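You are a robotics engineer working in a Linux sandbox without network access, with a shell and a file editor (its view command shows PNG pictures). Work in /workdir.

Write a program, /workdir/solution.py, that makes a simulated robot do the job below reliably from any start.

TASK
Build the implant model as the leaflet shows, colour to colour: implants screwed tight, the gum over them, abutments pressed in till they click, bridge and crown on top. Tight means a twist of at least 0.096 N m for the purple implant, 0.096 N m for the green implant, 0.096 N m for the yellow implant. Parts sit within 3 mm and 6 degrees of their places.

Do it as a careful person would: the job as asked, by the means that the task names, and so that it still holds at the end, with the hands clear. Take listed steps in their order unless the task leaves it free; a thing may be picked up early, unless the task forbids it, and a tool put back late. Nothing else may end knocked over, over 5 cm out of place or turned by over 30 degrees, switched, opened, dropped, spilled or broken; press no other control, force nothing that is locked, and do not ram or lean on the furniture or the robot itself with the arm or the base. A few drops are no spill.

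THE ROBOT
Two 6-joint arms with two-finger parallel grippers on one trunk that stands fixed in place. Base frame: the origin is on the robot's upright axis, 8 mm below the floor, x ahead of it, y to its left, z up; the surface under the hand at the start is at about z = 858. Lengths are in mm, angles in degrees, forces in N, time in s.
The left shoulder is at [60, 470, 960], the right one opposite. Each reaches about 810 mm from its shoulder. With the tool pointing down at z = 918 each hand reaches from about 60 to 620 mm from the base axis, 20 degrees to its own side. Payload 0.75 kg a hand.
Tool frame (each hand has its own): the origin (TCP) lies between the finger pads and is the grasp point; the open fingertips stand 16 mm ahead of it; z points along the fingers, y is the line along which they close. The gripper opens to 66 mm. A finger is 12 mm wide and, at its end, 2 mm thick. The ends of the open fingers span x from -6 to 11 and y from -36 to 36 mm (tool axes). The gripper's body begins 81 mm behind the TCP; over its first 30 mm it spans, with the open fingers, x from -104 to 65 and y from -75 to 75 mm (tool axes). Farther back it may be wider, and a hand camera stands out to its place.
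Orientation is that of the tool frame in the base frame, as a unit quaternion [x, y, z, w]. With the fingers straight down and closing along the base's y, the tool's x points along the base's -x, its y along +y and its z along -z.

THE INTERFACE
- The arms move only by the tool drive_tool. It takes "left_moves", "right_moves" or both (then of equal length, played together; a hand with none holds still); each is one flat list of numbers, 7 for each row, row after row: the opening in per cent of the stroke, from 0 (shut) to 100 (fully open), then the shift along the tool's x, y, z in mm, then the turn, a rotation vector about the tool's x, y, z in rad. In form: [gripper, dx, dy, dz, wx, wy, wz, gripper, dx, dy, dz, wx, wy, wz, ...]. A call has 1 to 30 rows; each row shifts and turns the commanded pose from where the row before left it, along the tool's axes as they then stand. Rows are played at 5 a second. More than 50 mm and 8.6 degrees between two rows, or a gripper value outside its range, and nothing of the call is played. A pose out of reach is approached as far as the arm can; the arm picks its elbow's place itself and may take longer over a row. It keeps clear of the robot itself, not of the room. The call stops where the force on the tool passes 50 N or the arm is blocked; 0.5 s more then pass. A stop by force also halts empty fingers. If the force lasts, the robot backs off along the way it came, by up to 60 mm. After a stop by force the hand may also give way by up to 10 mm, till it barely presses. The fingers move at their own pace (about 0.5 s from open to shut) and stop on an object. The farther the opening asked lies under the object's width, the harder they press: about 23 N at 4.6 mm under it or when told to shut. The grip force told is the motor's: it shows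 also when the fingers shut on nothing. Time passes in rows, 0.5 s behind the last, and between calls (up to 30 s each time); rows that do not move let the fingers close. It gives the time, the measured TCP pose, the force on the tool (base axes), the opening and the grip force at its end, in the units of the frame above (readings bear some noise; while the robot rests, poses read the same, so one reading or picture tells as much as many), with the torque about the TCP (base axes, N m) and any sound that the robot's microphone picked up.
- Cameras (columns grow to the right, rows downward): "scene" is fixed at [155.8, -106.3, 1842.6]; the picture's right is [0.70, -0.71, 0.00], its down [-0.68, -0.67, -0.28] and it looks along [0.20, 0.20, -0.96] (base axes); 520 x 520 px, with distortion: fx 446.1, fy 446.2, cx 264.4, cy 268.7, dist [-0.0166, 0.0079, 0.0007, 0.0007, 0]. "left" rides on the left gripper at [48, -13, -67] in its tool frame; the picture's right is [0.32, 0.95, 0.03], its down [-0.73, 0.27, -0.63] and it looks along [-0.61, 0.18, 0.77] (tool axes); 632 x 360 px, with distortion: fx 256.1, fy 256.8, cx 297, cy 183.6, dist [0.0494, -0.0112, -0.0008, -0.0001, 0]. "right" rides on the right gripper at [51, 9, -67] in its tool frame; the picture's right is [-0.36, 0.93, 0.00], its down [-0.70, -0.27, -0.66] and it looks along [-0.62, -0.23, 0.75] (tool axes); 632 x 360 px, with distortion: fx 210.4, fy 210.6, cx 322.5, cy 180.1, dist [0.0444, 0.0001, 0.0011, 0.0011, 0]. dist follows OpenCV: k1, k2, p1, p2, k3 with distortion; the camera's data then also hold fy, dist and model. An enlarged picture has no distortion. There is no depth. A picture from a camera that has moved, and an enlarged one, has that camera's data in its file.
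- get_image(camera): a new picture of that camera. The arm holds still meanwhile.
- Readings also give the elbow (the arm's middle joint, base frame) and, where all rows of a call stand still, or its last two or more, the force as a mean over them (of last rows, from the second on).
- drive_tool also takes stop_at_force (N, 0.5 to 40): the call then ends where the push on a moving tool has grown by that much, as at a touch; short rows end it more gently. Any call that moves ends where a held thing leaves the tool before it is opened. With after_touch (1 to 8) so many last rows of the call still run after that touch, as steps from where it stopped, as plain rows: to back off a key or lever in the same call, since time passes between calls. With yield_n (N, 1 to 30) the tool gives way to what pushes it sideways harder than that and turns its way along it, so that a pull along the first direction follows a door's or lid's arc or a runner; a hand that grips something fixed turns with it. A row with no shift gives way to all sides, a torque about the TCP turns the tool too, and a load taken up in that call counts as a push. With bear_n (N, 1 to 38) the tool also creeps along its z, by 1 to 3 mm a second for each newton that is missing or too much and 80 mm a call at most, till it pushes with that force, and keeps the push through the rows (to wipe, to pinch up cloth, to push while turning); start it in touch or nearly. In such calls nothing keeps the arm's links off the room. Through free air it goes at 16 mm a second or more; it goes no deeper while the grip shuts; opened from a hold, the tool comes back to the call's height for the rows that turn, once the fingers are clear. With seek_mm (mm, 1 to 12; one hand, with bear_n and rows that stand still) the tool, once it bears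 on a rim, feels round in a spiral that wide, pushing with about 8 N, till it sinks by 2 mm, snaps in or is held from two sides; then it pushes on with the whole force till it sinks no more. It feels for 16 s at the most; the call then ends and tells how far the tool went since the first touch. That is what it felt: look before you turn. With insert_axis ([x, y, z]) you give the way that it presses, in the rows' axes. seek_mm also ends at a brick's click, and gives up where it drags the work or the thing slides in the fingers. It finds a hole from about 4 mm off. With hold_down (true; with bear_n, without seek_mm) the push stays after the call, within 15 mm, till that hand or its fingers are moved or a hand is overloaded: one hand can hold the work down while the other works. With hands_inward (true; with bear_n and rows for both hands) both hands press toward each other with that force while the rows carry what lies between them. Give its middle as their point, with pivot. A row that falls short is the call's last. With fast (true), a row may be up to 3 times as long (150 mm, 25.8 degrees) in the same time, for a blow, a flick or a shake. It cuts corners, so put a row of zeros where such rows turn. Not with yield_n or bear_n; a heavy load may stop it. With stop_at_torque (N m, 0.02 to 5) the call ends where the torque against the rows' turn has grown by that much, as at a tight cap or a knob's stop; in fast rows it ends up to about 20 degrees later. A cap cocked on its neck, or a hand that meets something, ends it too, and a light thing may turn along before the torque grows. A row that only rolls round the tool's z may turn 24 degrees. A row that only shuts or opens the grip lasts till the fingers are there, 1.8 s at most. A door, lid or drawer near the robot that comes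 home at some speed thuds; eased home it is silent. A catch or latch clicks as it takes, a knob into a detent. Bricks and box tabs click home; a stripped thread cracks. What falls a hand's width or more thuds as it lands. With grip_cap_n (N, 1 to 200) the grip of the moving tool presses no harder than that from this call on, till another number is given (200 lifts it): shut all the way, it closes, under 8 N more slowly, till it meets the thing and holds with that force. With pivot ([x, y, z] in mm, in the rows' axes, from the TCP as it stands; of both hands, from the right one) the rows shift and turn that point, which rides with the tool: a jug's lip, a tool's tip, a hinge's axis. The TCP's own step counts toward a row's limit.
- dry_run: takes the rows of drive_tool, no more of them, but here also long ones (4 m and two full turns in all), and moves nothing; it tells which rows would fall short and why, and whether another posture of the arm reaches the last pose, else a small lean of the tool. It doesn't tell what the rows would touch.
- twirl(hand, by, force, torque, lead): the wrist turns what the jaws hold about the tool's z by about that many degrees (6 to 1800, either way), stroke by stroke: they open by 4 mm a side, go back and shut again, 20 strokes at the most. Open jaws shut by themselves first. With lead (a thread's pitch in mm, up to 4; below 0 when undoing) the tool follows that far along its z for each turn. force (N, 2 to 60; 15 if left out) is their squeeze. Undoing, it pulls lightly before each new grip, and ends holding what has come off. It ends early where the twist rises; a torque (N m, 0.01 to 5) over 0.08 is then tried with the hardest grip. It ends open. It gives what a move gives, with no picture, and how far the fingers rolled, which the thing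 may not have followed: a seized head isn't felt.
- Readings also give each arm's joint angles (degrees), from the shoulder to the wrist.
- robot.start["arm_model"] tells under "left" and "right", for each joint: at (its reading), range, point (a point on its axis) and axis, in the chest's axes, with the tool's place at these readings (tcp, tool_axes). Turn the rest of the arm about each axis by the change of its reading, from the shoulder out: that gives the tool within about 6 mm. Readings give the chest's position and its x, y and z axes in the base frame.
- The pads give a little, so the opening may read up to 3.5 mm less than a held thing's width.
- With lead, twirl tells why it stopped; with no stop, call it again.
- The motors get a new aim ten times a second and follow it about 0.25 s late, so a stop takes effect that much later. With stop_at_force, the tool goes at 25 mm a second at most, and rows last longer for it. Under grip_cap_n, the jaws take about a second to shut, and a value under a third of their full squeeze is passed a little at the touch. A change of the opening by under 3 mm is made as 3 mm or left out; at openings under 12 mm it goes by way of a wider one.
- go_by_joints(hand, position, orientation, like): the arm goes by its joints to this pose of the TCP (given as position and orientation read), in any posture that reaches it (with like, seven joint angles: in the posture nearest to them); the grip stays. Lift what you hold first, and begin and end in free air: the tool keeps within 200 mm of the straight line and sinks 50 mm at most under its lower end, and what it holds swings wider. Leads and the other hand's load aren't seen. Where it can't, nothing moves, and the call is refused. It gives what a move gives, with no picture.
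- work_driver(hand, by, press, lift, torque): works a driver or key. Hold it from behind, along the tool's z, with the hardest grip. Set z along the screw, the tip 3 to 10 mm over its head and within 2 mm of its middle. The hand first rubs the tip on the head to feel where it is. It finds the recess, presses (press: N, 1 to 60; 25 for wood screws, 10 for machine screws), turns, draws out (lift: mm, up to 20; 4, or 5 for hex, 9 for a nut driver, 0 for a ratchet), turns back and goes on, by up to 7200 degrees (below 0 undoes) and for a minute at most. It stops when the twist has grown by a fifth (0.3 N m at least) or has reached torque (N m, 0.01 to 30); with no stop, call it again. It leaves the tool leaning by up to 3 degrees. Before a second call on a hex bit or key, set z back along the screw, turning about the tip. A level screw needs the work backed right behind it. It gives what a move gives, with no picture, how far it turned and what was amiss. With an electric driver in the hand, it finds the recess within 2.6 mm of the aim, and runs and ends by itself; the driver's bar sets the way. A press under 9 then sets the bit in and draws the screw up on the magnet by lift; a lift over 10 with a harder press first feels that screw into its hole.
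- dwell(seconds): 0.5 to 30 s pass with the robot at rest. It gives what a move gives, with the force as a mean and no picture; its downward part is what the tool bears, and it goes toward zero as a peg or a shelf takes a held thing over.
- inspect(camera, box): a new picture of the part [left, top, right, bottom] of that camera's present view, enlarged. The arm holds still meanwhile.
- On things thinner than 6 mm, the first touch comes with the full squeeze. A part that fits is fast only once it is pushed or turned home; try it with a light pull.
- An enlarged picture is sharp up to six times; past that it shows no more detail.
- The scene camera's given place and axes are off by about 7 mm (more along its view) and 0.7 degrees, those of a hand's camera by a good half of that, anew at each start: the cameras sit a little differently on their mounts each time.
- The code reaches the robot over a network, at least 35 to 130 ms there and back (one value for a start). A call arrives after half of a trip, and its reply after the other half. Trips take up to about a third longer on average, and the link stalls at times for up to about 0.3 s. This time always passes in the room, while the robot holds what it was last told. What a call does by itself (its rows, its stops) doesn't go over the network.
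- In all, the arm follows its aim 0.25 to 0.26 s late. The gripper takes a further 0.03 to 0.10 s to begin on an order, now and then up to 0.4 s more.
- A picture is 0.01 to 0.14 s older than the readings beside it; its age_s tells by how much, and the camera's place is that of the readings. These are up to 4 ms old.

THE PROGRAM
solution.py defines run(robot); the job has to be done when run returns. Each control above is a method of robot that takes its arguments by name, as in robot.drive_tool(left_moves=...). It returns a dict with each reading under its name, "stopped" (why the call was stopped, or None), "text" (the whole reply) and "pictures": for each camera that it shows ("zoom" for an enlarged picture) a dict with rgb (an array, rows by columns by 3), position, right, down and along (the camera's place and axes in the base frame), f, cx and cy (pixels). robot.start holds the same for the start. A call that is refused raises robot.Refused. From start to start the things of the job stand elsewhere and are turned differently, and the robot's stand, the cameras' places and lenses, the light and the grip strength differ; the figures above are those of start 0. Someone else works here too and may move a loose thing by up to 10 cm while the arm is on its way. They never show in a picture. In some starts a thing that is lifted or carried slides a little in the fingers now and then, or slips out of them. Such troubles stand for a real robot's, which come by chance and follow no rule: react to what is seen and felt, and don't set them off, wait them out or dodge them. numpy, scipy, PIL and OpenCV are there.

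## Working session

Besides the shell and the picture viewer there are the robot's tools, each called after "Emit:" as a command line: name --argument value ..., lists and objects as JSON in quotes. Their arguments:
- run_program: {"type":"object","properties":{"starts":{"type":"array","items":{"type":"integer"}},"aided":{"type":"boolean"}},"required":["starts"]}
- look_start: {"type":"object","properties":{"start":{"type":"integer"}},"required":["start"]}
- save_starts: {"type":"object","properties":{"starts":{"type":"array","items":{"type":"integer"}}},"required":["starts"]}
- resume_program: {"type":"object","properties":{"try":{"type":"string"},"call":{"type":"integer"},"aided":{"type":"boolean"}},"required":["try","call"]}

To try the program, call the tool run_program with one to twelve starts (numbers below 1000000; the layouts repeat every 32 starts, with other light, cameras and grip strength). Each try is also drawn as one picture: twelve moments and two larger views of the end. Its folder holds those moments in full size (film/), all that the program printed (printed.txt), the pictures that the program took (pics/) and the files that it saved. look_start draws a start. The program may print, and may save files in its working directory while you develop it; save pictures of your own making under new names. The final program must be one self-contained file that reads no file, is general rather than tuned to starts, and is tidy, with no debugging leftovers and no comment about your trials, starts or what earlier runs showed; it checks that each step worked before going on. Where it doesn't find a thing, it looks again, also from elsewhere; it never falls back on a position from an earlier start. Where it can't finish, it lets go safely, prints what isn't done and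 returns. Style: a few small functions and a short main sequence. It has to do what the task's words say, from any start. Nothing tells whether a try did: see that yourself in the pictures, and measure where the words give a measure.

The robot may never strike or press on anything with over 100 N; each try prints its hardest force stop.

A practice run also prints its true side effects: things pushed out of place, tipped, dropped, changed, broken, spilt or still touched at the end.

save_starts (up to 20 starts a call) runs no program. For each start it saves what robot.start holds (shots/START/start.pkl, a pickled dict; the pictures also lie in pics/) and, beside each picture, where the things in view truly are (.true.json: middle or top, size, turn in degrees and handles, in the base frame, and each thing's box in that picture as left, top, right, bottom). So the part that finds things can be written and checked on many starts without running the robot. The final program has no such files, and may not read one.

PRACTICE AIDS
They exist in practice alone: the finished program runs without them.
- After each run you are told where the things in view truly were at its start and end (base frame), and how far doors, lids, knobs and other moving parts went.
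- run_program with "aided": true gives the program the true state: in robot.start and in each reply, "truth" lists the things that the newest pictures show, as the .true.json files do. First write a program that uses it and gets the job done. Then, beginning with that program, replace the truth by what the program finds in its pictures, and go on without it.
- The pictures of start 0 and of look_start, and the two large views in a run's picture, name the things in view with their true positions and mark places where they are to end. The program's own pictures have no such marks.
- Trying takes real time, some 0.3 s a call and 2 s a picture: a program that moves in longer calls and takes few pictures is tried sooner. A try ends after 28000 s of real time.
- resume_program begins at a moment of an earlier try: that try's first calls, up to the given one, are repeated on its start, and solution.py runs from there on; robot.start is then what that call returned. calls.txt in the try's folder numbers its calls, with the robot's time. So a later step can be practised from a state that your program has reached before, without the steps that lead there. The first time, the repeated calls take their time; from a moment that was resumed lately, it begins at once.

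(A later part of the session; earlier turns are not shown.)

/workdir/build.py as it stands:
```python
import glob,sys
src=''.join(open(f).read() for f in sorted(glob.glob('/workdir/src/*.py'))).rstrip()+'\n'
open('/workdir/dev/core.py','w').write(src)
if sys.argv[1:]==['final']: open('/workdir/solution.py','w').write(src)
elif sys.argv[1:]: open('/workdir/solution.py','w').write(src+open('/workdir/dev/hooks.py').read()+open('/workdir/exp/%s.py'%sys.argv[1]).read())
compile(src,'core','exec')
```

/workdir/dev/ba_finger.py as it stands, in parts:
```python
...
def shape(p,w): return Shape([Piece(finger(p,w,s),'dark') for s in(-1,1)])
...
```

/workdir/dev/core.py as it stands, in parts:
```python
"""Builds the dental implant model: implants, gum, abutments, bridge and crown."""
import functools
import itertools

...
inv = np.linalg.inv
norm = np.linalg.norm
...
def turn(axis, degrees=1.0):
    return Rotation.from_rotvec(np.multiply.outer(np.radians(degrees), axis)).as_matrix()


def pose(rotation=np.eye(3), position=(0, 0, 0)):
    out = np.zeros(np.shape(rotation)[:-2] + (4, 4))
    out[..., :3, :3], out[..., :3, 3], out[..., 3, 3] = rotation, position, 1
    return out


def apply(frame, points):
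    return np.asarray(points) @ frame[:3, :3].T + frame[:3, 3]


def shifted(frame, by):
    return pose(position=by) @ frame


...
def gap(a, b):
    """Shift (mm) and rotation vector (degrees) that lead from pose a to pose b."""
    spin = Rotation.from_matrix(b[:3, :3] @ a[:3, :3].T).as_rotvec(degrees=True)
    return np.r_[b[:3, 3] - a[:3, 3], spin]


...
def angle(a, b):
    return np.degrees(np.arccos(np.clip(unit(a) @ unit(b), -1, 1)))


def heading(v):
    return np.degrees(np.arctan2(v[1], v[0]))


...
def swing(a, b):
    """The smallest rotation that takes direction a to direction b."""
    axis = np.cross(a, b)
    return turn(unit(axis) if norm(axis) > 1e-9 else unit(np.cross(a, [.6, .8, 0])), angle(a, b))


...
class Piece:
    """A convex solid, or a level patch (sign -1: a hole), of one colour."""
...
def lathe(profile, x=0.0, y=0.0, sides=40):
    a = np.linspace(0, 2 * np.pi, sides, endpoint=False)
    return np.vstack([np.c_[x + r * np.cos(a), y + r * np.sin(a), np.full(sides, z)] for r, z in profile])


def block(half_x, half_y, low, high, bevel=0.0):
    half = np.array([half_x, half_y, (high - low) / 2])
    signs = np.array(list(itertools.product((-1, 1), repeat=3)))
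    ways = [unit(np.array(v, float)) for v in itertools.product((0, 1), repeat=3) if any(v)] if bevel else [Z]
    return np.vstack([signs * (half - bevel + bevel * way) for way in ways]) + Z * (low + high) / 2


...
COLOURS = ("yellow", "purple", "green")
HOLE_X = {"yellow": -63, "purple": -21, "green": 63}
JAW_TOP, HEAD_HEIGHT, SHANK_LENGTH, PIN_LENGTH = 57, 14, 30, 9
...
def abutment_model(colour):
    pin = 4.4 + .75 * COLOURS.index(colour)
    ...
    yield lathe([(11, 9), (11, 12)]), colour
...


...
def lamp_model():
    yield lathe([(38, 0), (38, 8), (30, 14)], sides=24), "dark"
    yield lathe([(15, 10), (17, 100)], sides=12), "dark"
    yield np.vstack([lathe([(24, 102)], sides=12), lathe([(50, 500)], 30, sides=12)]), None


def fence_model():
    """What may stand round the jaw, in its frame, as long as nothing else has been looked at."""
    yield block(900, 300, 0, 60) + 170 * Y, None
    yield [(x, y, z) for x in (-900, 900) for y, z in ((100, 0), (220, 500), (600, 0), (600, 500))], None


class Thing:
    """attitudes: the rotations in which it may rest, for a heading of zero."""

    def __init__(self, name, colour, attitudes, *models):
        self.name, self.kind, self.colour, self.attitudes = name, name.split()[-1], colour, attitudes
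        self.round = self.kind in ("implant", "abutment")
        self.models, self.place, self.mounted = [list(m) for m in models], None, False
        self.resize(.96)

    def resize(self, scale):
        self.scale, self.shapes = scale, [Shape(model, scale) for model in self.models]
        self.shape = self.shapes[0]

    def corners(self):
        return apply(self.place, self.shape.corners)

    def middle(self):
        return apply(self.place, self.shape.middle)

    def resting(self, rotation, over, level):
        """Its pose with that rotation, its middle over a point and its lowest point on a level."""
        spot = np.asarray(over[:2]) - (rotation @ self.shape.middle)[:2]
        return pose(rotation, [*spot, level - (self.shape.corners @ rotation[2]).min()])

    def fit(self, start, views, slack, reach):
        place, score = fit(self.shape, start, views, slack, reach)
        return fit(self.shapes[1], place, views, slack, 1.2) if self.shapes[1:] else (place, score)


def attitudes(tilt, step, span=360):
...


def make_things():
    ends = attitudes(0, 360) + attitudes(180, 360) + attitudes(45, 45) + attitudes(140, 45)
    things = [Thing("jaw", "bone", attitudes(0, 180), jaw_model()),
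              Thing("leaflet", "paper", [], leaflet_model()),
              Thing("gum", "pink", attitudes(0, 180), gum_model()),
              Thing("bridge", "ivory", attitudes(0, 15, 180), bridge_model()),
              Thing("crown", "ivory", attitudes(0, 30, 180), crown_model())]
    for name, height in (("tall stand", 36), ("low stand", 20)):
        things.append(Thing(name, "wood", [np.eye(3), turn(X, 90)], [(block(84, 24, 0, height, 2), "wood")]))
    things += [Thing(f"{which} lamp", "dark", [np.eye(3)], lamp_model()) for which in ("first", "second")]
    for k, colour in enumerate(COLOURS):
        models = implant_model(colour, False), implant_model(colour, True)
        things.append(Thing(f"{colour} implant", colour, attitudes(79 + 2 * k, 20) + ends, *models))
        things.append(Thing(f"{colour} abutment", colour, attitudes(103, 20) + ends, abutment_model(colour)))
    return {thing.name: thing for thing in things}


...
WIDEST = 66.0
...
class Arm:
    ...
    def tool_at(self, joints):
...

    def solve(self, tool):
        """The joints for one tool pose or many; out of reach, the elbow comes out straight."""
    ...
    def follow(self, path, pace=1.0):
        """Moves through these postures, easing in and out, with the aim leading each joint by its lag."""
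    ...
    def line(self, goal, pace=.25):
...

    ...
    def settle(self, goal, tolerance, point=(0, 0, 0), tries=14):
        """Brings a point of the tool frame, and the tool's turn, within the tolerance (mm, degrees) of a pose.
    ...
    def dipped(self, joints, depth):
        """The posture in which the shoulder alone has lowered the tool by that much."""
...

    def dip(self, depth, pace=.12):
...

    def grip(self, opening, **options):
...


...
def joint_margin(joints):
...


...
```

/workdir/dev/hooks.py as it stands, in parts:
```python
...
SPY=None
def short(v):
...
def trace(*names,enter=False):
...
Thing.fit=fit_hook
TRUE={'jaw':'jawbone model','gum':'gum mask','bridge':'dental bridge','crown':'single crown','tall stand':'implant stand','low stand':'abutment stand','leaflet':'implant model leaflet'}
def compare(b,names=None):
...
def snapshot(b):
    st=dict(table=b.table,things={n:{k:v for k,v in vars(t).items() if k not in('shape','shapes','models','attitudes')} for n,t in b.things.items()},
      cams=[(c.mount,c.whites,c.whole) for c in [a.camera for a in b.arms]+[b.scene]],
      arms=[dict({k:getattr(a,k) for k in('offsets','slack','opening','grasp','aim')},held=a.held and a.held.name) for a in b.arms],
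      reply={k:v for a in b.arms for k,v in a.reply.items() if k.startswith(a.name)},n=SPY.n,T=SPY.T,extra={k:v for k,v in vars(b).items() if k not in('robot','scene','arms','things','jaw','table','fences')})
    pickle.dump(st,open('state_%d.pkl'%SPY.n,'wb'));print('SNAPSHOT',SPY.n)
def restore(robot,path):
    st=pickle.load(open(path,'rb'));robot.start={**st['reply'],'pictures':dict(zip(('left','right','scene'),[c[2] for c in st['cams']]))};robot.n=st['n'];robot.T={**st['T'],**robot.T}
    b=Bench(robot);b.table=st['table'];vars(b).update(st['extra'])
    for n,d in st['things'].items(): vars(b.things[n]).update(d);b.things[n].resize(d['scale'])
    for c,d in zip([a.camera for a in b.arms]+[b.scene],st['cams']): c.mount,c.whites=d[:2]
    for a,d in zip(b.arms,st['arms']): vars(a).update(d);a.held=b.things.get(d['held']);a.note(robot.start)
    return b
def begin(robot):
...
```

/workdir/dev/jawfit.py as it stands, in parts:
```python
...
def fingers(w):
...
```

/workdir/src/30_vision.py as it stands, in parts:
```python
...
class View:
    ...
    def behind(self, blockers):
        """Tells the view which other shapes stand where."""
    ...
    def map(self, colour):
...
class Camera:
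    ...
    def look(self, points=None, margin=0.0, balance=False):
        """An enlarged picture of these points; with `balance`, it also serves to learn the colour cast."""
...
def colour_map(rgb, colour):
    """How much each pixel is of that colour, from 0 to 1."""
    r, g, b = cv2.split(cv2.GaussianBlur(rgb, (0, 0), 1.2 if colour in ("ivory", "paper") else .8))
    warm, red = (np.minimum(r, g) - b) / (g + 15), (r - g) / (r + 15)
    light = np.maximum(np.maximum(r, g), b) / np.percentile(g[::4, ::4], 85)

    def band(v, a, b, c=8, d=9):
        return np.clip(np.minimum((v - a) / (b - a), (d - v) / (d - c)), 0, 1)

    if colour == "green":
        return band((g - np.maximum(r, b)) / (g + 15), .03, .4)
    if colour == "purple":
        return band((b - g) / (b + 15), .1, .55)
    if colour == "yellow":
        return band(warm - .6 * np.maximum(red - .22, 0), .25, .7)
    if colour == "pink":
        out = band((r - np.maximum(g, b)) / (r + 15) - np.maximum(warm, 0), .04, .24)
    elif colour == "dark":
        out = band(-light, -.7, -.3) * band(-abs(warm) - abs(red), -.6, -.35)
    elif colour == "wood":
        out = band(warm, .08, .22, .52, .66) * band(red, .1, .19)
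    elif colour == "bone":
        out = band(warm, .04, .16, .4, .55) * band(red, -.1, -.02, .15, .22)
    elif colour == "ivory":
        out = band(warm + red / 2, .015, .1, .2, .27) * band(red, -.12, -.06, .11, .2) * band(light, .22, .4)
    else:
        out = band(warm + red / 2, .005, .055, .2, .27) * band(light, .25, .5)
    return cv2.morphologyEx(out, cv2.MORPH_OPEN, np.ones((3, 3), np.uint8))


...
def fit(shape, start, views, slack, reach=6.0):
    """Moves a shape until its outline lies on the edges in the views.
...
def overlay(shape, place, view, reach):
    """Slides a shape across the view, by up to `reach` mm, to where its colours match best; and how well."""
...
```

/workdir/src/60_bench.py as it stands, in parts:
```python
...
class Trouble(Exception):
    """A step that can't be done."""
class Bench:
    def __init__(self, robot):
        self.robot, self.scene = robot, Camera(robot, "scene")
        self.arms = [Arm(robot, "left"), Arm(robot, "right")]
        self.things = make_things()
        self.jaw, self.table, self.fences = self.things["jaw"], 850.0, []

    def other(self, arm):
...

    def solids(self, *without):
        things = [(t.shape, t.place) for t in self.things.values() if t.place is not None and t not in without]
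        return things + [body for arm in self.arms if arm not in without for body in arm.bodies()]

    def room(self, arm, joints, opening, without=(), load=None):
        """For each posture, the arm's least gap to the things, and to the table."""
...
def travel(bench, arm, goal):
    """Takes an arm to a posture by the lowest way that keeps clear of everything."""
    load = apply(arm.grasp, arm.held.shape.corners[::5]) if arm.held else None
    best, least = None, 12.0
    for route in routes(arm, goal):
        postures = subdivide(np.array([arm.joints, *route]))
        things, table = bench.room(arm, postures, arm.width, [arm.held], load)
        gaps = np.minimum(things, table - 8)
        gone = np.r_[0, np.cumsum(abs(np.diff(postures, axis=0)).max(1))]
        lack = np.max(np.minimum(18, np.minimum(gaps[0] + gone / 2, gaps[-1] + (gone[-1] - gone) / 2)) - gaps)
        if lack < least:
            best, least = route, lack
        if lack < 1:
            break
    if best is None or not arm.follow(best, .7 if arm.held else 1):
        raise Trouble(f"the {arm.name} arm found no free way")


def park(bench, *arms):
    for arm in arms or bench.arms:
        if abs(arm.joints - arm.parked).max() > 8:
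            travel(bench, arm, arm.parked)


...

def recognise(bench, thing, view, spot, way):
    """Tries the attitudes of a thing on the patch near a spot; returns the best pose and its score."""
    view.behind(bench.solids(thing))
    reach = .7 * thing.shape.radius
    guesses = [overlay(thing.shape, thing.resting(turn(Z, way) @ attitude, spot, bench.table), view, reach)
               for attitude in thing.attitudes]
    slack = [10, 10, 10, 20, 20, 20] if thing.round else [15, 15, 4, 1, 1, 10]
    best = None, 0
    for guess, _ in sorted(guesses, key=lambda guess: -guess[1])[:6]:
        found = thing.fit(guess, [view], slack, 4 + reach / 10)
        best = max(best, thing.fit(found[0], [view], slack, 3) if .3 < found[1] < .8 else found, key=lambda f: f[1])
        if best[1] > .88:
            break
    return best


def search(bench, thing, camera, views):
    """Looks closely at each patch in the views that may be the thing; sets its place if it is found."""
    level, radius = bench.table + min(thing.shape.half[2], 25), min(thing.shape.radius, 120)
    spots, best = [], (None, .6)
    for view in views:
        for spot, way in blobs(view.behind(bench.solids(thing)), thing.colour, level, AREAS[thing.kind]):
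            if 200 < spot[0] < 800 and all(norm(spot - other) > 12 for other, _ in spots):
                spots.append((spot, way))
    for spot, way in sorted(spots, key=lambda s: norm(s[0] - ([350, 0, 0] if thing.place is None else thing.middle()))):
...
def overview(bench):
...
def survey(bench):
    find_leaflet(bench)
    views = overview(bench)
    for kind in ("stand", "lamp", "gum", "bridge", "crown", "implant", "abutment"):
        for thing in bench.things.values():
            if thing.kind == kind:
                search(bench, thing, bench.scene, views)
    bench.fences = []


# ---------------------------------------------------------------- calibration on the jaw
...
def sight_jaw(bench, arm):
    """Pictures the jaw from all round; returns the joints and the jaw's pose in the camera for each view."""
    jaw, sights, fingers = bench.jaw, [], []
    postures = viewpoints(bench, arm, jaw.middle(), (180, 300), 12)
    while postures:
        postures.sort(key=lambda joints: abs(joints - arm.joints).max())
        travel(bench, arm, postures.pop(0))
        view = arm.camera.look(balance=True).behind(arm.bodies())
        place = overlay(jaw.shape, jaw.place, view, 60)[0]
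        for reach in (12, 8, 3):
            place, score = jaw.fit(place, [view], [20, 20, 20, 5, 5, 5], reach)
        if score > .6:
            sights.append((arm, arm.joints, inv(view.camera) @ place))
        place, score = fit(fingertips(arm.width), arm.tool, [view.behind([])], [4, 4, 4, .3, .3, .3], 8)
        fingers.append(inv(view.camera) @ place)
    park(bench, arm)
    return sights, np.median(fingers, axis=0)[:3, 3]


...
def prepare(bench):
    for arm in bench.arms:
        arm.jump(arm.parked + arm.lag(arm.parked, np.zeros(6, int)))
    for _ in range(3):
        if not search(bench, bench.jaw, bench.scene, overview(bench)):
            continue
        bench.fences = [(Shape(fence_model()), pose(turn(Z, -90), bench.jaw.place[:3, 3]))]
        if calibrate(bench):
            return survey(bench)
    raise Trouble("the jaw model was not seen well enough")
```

View /workdir/tmp/a.png

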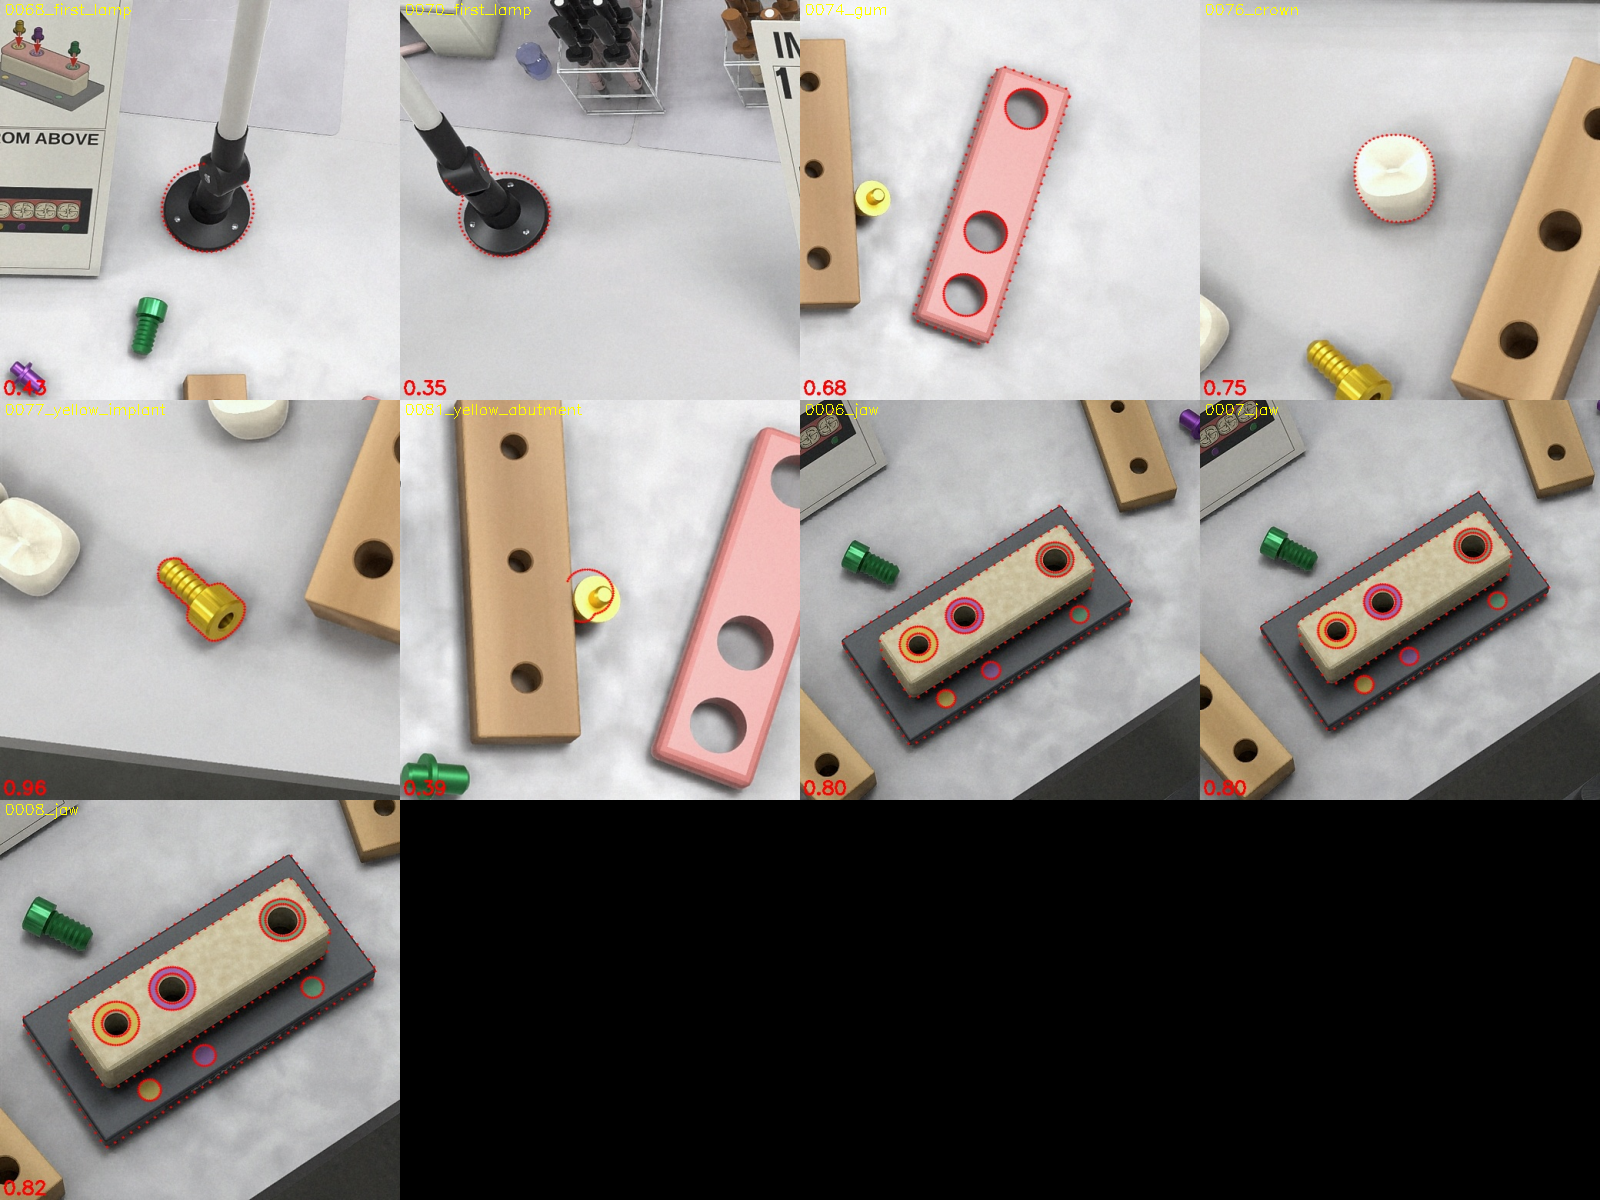

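```bash
cd /workdir && cat > sub.py <<'E'
import glob
def sub(a,b):
    hits=[f for f in glob.glob('/workdir/src/*.py')+['/workdir/dev/hooks.py'] if a in open(f).read()]
    assert len(hits)==1,(len(hits),a)
    s=open(hits[0]).read();assert s.count(a)==1,(s.count(a),a);open(hits[0],'w').write(s.replace(a,b))
def redef(name,new):
    "replace a def (top-level or method) by new text"
    import re
    hits=[(f,m) for f in glob.glob('/workdir/src/*.py') for m in re.finditer(r'^( *)def %s\('%name,open(f).read(),re.M)]
    ind=len(new)-len(new.lstrip(' '))
    if new: hits=[h for h in hits if len(h[1][1])==ind]
    assert len(hits)==1,(len(hits),name)
    f,m=hits[0];s=open(f).read();e=re.compile(r'\n+(?= {0,%d}[^ \n])|\n+\Z'%len(m[1])).search(s,m.end())
    open(f,'w').write(s[:m.start()]+(new.rstrip('\n')+s[e.start():] if new else s[e.end():]))
E
python - <<'E'
from sub import *
sub('''        return band(warm - .6 * np.maximum(red - .22, 0), .25, .7)''','''        return band(warm - .6 * np.maximum(red - .22, 0) + 2 * np.clip(.1 - red, 0, .1) * (g > 200), .25, .7)''')
sub('''[(38, 0), (38, 8), (30, 14)]''','''[(35.5, 0), (35.5, 6), (16, 16)]''')
sub('''    yield lathe([(15, 10), (17, 100)], sides=12), "dark"
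    yield np.vstack([lathe([(24, 102)], sides=12),''','''    yield lathe([(14, 10), (14, 60), (19, 75), (14, 100)], sides=12), "dark"
    yield np.vstack([lathe([(24, 60)], sides=12),''')
sub('''((100, 0), (220, 500), (600, 0), (600, 500))], None
''','''((105, 0), (250, 260), (600, 0))], None
    yield block(900, 200, 0, 600) + 390 * Y, None
''')
sub('''        travel(bench, arm, postures.pop(0))
        view''','''        if not travel(bench, arm, postures.pop(0)):
            continue
        view''')
sub('''    if best is None or not arm.follow(best, .7 if arm.held else 1):
        raise Trouble(f"the {arm.name} arm found no free way")
''','''    return best is not None and arm.follow(best, .7 if arm.held else 1)
''')
sub('''        if abs(arm.joints - arm.parked).max() > 8:
            travel(bench, arm, arm.parked)
''','''        if abs(arm.joints - arm.parked).max() > 8 and not travel(bench, arm, arm.parked):
            raise Trouble(f"the {arm.name} arm found no free way back")
''')
sub('''        bench.fences = [(Shape''','''        depth = bench.scene.mount[:3, 3] - bench.jaw.place[:3, 3]
        growth = (bench.scene.mount[2, 3] - bench.table) / depth[2]
        bench.jaw.place = shifted(bench.jaw.place, (1 - growth) * depth)
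        bench.grow(growth)
        bench.fences = [(Shape''')
sub('''    for thing in bench.things.values():
        thing.resize(thing.scale * growth)
''','''    bench.grow(growth)
''')
sub('''    def solids(self''','''    def grow(self, factor):
        for thing in self.things.values():
            thing.resize(thing.scale * factor)

    def solids(self''')
sub('''    """attitudes: the rotations in which it may rest, for a heading of zero."""

    def __init__(self, name, colour, attitudes, *models):
        self.name, self.kind, self.colour, self.attitudes = name, name.split()[-1], colour, attitudes
''','''    """attitudes, odd: the rotations in which it mostly rests, and those in which it may also be found."""

    def __init__(self, name, colour, attitudes, *models, odd=()):
        self.name, self.kind, self.colour, self.attitudes, self.odd = name, name.split()[-1], colour, attitudes, odd
''')
sub('''20) + ends, *models))''','''20), *models, odd=ends))''')
sub('''20) + ends, abutment_model(colour)))''','''20), abutment_model(colour), odd=ends))''')
redef('recognise','''def recognise(bench, thing, view, spot, way):
    """Tries the attitudes of a thing on the patch near a spot; returns the best pose and its score."""
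    view.behind(bench.solids(thing))
    reach, best = .7 * thing.shape.radius, (None, 0)
    slack = [10, 10, 10, 20, 20, 20] if thing.round else [15, 15, 4, 1, 1, 10]
    for rotations, doubt in ((thing.attitudes, 0), (thing.odd, .04)):
        guesses = [overlay(thing.shape, thing.resting(turn(Z, way) @ rotation, spot, bench.table), view, reach)
                   for rotation in rotations]
        for guess, _ in sorted(guesses, key=lambda guess: -guess[1])[:6]:
            place, score = thing.fit(guess, [view], slack, 4 + reach / 10)
            if .3 < score < .8:
                place, score = thing.fit(place, [view], slack, 3)
            if score - doubt > best[1]:
                best = grounded(bench, thing, place, view), score - doubt
            if best[1] > .85:
                return best
    return best


def grounded(bench, thing, place, view):
    """A far view tells distance poorly: what seems to be nearly on the table is slid on to it along the sight line."""
    height, sight = apply(place, thing.shape.corners)[:, 2].min() - bench.table, place[:3, 3] - view.eye
    return shifted(place, -height * sight / sight[2]) if norm(sight) > 400 and height < 8 else place
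''')
sub("'shape','shapes','models','attitudes'","'shape','shapes','models','attitudes','odd'")
E
cat > src/70_plan.py <<'E'
# ---------------------------------------------------------------- choosing grasps

HOVER = 24.0
Grasp = collections.namedtuple("Grasp", "tool width merit")
Reach = collections.namedtuple("Reach", "score arm tool opening width place")
ROOMY, CRAMPED = [(7, 0)], [(7, 0), (3.5, 0), (5, 3), (5, -3), (7, 7), (7, -7), (8, 10), (8, -10)]


def grasp(point, facing, lean, roll, depth):
    """The tool's pose on a part: the pads close on a point, `depth` mm ahead of the TCP."""
    return pose(turn(Z, facing) @ turn(X, roll) @ turn(Y, 180 + lean), point) @ pose(position=(-3.3, 0, -depth))


def round_grasps(part):
    """Each seat: height and radius on the part, the leans from its axis that it allows, depths and merit."""
    size = COLOURS.index(part.colour)
    seats = {"implant": [(37, 12, 0, 180, (6, 9), 0), (19, 7 + size, 75, 180, (8,), -3)],
             "abutment": [(22.5, 7, 0, 90, (9.5,), 0), (10.5, 11, 0, 180, (8, 11), -3)]}[part.kind]
    for height, radius, least, most, depths, merit in seats:
        for lean, depth in itertools.product(np.arange(-172.5, 181, 7.5), depths):
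            if least <= abs(lean) <= most:
                yield Grasp(grasp(height * part.scale * Z, 0, lean, 0, depth), 2 * radius * part.scale,
                            merit - .4 * (depth - depths[0]))


def flat_grasps(part):
    """Each seat: place along the part, facing and merit."""
    seats, height, width, depth = {"gum": ([(15, 0, 0), (40, 0, -2), (-42, 0, -2)], 8, 48, 10),
                                   "bridge": ([(0, 0, 0), (42, 0, -3), (-42, 0, -3)], 16, 38, 6),
                                   "crown": ([(0, 0, 0), (0, 90, -3)], 16, 37.5, 6)}[part.kind]
    for (x, facing, merit), flip, lean, roll in itertools.product(seats, (0, 180), range(-50, 51, 10), (0, -12, 12)):
        yield Grasp(grasp(np.array([x, 0, height]) * part.scale, facing + flip, lean, roll, depth),
                    width * part.scale, merit - abs(roll) / 2)


@functools.lru_cache(None)
def grasps(part):
    return Grasp(*map(np.array, zip(*(round_grasps if part.round else flat_grasps)(part))))


def twins(part, place):
    """The poses in which the part looks just the same."""
    if part.round:
        place = pose(turn(Z, heading(place[:, 2])) @ turn(Y, angle(place[:3, 2], Z)), place[:3, 3])
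    return place @ pose(turn(Z, np.arange(0, 360, 15 if part.round else 360 if part.kind == "gum" else 180)))


def raised(tools, height):
    """Tool poses drawn up in the plane of the fingers."""
    up = Z - tools[..., :3, 1] * tools[..., 2:3, 1]
    return pose(tools[..., :3, :3], tools[..., :3, 3] + height * up / norm(up, axis=-1, keepdims=True))


def reaches(bench, arm, part, place, spreads=ROOMY, only=None, roll=.55):
    """For each grasp of the part at that place, the best way for the arm to have it, if there is one.

    spreads: the gaps that the open fingers may leave on each side, with a sideways shift."""
    holds = grasps(part)
    which = np.arange(len(holds.tool)) if only is None else np.array(list(only), int)
    tools = (twins(part, place)[:, None] @ holds.tool[which]).reshape(-1, 4, 4)
    which = np.resize(which, len(tools))
    keep = (tools[:, 2, 2] < -.05) & (abs(tools[:, 2, 1]) < roll)
    tools, which, found = tools[keep], which[keep], {}
    for side, shift in spreads if keep.any() else ():
        moved_over = tools @ pose(position=shift * Y)
        postures = np.array([arm.solve(raised(moved_over, height)) for height in (0, 9, HOVER)])
        margins = joint_margin(postures).min(0)
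        for width in set(holds.width[which[margins > 0]]):
            some, opening = np.flatnonzero((margins > 0) & (holds.width[which] == width)), min(width + 2 * side, WIDEST)
            gaps, floor = np.reshape(bench.room(arm, postures[:, some].reshape(-1, 6), opening, [part]), (2, 3, -1)).min(1)
            lean = np.degrees(np.arccos(-tools[some, 2, 2].clip(-1)))
            scores = (holds.merit[which[some]] + 4 * np.log(gaps.clip(.1, 8) / 8) + (margins[some].clip(0, 10) - 10) / 4
                      - (lean / 50) ** 2 - 6 * abs(tools[some, 2, 1]) - abs(shift) / 2 - abs(side - 7) / 2 + floor.clip(None, 0))
            for k, score, free in zip(some, scores, (gaps > .8) & (floor > -1.5)):
                if free and (which[k] not in found or score > found[which[k]].score):
                    found[which[k]] = Reach(score, arm, moved_over[k], opening, width, place)
    return found


def best_pair(takes, puts):
    """The best (score, take, put) that share a grasp; a take near the arm's posture is preferred."""
    pairs = [(takes[k].score + puts[k].score + 3 * (norm(gap(takes[k].arm.tool, raised(takes[k].tool, HOVER))) < 12),
              takes[k], puts[k]) for k in takes.keys() & puts.keys()]
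    return max(pairs, key=lambda pair: pair[0], default=(-99, None, None))


def free_places(bench, part):
    """Resting poses on the table, clear of everything, in random order."""
    random = np.random.default_rng(int(bench.arms[0].reply["clock"]))
    spots = bench.jaw.place[:3, 3] + random.uniform([-100, -330, 15], [150, 400, 15], (600, 3))
    sizes = np.full(len(spots), part.shape.half[1] + 12)
    gaps = np.min([shape.room(place, spots, sizes) for shape, place in bench.solids(part, *bench.arms)], axis=0)
    spots = spots[(gaps > 18) & (bench.top.room(spots, 0 * sizes) < -25)]
    spots = spots[np.argsort(norm(spots - bench.jaw.place[:3, 3], axis=1) * random.uniform(.2, 1, len(spots)))]
    for spot in np.repeat(spots, 3, axis=0):
        place = part.resting(turn(Z, random.uniform(0, 360)) @ part.attitudes[0], spot, bench.table)
        points = apply(place, part.shape.corners[::5])
        if min(shape.room(at, points, 0 * points[:, 0]).min() for shape, at in bench.solids(part, *bench.arms)) > 14:
            yield place


def plan_move(bench, part, goal):
    """A take and a put: straight to the goal, or else to a place on the table from which the goal can be reached."""
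    takes = {arm: reaches(bench, arm, part, part.place, CRAMPED) for arm in bench.arms}
    puts = {arm: reaches(bench, arm, part, goal, [(4, 0)], roll=.1) for arm in bench.arms}
    best = max((best_pair(takes[arm], puts[arm]) for arm in bench.arms), key=lambda pair: pair[0])
    for count, place in enumerate(itertools.islice(free_places(bench, part), 400)):
        if best[0] > -8 - count / 20:
            break
        there = {arm: reaches(bench, arm, part, place, only=takes[arm].keys() | puts[arm].keys(), roll=.1 if part.round else .3)
                 for arm in bench.arms}
        onward = max(best_pair(there[arm], puts[arm])[0] for arm in bench.arms)
        for arm in bench.arms:
            score, take, put = best_pair(takes[arm], there[arm])
            best = max(best, (score / 2 + max(onward, -50 - abs(place[1, 3]) / 20) - 3, take, put), key=lambda pair: pair[0])
    return best[1:]


E
cat > src/80_handle.py <<'E'
# ---------------------------------------------------------------- handling


def glimpse(bench, arm, thing, reach=4.0):
    """Measures a thing anew with the hand's camera; tells whether it was about where it was thought to be."""
    view = arm.camera.look(thing.corners(), 10).behind(bench.solids(thing))
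    slack = [5, 5, 5, 10, 10, 10] if thing.round or thing is arm.held else [5, 5, 4, .5, .5, 5]
    found = thing.fit(thing.place, [view], slack, reach)
    if found[1] < .8:
        start = overlay(thing.shape, thing.place, view, 15)[0]
        again = thing.fit(thing.fit(start, [view], slack, 2 * reach)[0], [view], slack, reach)
        found = max(found, again, key=lambda f: f[1])
    if found[1] < .7 and thing is not arm.held:
        found = max(found, recognise(bench, thing, view, thing.middle(), heading(thing.place[:, 0])), key=lambda f: f[1])
    if found[1] > .55:
        thing.place = found[0]
        if thing is arm.held:
            arm.grasp = inv(arm.tool) @ thing.place
    return found[1] > .55


def descend(arm, tool, height, tolerance):
    """Lines the hand up over a pose, then sinks on to it."""
    above = raised(tool, height)
    if abs(tool[2, 1]) < .1:
        above = arm.tool_at(arm.dipped(arm.solve(tool), -height))
    arm.settle(above, [tolerance, tolerance, 4, 2, 2, 2])
    arm.follow([arm.joints + arm.solve(tool) - arm.solve(above)], .15)
    return arm.settle(tool, [1.5, 1.5, 1.2, 3, 3, 3], tries=5)


def take_up(bench, part, take):
    arm = take.arm
    descend(arm, take.tool, HOVER, 1.0)
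    arm.grip(0)
    if abs(arm.width - take.width + 1.5) < 4.5:
        arm.held, arm.grasp = part, inv(arm.tool) @ part.place
        arm.grasp[1, 3] -= apply(arm.grasp, part.shape.middle)[1]
        arm.dip(-45, .3)
        if glimpse(bench, arm, part):
            return True
        arm.dip(43, .3)
    let_go(arm, take.opening)
    return False


def let_go(arm, opening, height=40):
    arm.held = None
    arm.grip(opening)
    arm.dip(-height, .3)


def approach(bench, reach, height=HOVER):
    park(bench, bench.other(reach.arm))
    return travel(bench, reach.arm, reach.arm.solve(raised(reach.tool, height)))


def fetch(bench, part, goal):
    """Takes a part in hand, planning anew after each close look; returns where it is to be put."""
    take, put = plan_move(bench, part, goal)
    for _ in range(4):
        if take is None:
            return None
        take.arm.opening = take.opening
        if not approach(bench, take) or not glimpse(bench, take.arm, part):
            return None
        take, put = plan_move(bench, part, goal)
        if take and norm(gap(take.arm.tool, raised(take.tool, HOVER))) < 16:
            take.arm.opening = take.opening
            return put if take_up(bench, part, take) else None
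    return None


def tool_for(arm, place, like):
    """The tool pose, nearest to a given one, that brings the held part to a place."""
    held = like @ arm.grasp
    if arm.held.round:
        return pose(swing(held[:3, 2], place[:3, 2]) @ held[:3, :3], place[:3, 3]) @ inv(arm.grasp)
    return min(twins(arm.held, place), key=lambda twin: norm(gap(twin, held)[3:])) @ inv(arm.grasp)


def set_down(bench, part, put):
    arm = put.arm
    tool = tool_for(arm, put.place, put.tool)
    if not travel(bench, arm, arm.dipped(arm.solve(tool), -HOVER)):
        raise Trouble(f"no free way to put the {part.name} down")
    arm.dip(part.corners()[:, 2].min() - bench.table + 2)
    let_go(arm, put.opening)


def seat(bench, part, height):
    """A pose over the part's place on the jaw."""
    x = {"gum": 0, "bridge": 21, "crown": HOLE_X["yellow"]}.get(part.kind, HOLE_X.get(part.colour))
    return bench.jaw.place @ pose(position=part.scale * np.array([x, 0, JAW_TOP + height]))


E
python - <<'E'
from sub import *
sub("import functools\n","import collections\nimport functools\n")
sub('''    bench.fences = []

''','''    feet = np.vstack([t.corners() for t in bench.things.values() if t.place is not None])[:, :2]
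    bench.fences, bench.top = [], Piece([(*foot, z) for foot in feet[ConvexHull(feet).vertices] for z in (0, 2000)])

''')
sub("self.jaw, self.table, self.fences = self.things[\"jaw\"], 850.0, []","self.jaw, self.table, self.top, self.fences = self.things[\"jaw\"], 850.0, None, []")
sub("'jaw','table','fences')})","'jaw','table','fences','top')},top=b.top.corners)")
sub("b=Bench(robot);b.table=st['table'];","robot.start['clock']=0;b=Bench(robot);b.table=st['table'];b.top=Piece(st['top']);")
E
cat > exp/imp.py <<'E'
trace('glimpse','plan_move','Arm.settle','travel')
trace('fetch','take_up',enter=True)
def st(arm,tag): print(tag,SPY.n,'tool',short(arm.tool),'w',arm.width,'F',arm.reply[arm.name+'_contact_force'],'part',arm.held and short(inv(B.jaw.place)@arm.held.place))
def run(robot):
    global B
    robot=begin(robot);B=b=Bench(robot);prepare(b);compare(b);snapshot(b)
    for c in COLOURS:
        part=b.things[c+' implant']
        for k in range(4):
            goal=seat(b,part,-8);put=fetch(b,part,goal)
            if put and put.place is goal: break
            if put: set_down(b,part,put);glimpse(b,put.arm,part)
            else: park(b);search(b,part,b.scene,overview(b))
            compare(b,[part.name])
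        else: continue
        arm=put.arm;st(arm,'held');print('grasp',short(arm.grasp))
        travel(b,arm,arm.dipped(arm.solve(tool_for(arm,goal,put.tool)),-35));glimpse(b,arm,part);print('grasp',short(arm.grasp));print(short(b.jaw.place));glimpse(b,arm,b.jaw);print(short(b.jaw.place))
        pre=arm.dipped(arm.solve(tool_for(arm,seat(b,part,-3),put.tool)),-8);arm.follow([pre],.2);arm.settle(arm.tool_at(pre),[.6,.6,2,1.2,1.2,4],arm.grasp[:3,3]);st(arm,'pre')
        for i in range(6): arm.dip(6);st(arm,'dip')
        glimpse(b,arm,part);st(arm,'in');let_go(arm,put.opening,25);glimpse(b,arm,part);print('released',short(inv(b.jaw.place)@part.place));compare(b,[part.name,'jaw']);snapshot(b)
    park(b);print(time.time()-robot.t0)
E
python build.py imp
```

```text
(no output)
```

Emit:
run_program --starts '[10]' --aided true

```text
start 10: the program ran to its end; ended at 232 s after 160 calls; force stops 0; side effects: none; picture: runs/013_start10/film.png
truly, at the start (base frame, mm): gum mask middle [390.0, -242.0, 864.0], turned -13.0 degrees; single crown middle [433.0, 348.0, 872.0], turned 22.0 degrees; dental bridge middle [341.0, 282.0, 872.0], turned 178.0 degrees; purple implant middle [467.0, 292.0, 867.0], turned 51.0 degrees; green implant middle [451.0, 79.0, 867.0], turned -89.0 degrees; yellow implant middle [329.0, 339.0, 866.0], turned 6.0 degrees; green abutment middle [514.0, -137.0, 865.0], turned 39.0 degrees; yellow abutment middle [474.0, -230.0, 871.0], turned -97.0 degrees; purple abutment middle [397.0, -199.0, 865.0], turned 139.0 degrees; jawbone model middle [360.0, 35.0, 884.0], turned -93.0 degrees; implant stand middle [388.0, 204.0, 874.0], turned -85.0 degrees; abutment stand middle [443.0, -155.0, 866.0], turned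 -110.0 degrees; end lamp lower arm middle [634.0, -84.0, 1134.0], turned to 0.0 degrees (shut -30.0, open 30.0); implant model leaflet middle [612.0, 223.0, 986.0], turned -90.0 degrees; end lamp swivel middle [603.0, -105.0, 902.0], turned to 0.0 degrees (shut -70.0, open 70.0)
truly, at the end (base frame, mm): gum mask middle [390.0, -242.0, 864.0], turned -13.0 degrees; single crown middle [433.0, 348.0, 872.0], turned 22.0 degrees; dental bridge middle [341.0, 282.0, 872.0], turned 178.0 degrees; purple implant middle [359.0, 58.0, 914.0], turned 169.0 degrees; green implant middle [355.0, -23.0, 914.0], turned 58.0 degrees; yellow implant middle [361.0, 99.0, 914.0], turned 57.0 degrees; green abutment middle [514.0, -137.0, 865.0], turned 39.0 degrees; yellow abutment middle [474.0, -230.0, 871.0], turned -97.0 degrees; purple abutment middle [397.0, -199.0, 865.0], turned 139.0 degrees; jawbone model middle [358.0, 38.0, 884.0], turned -93.0 degrees; implant stand middle [388.0, 204.0, 874.0], turned -85.0 degrees; abutment stand middle [443.0, -155.0, 866.0], turned -110.0 degrees
truly, parts that move: end lamp lower arm turns from -30 (shut) to 30 (open) degrees: 0 at the start, 0 to 0 on the way, 0 at the end; end lamp swivel turns from -70 (shut) to 70 (open) degrees: 0 at the start, 0 to 0 on the way, 0 at the end; syringe screw plunger turns from 0 (shut) to 360 (open) degrees: -0 at the start, -0 to -0 on the way, -0 at the end
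```

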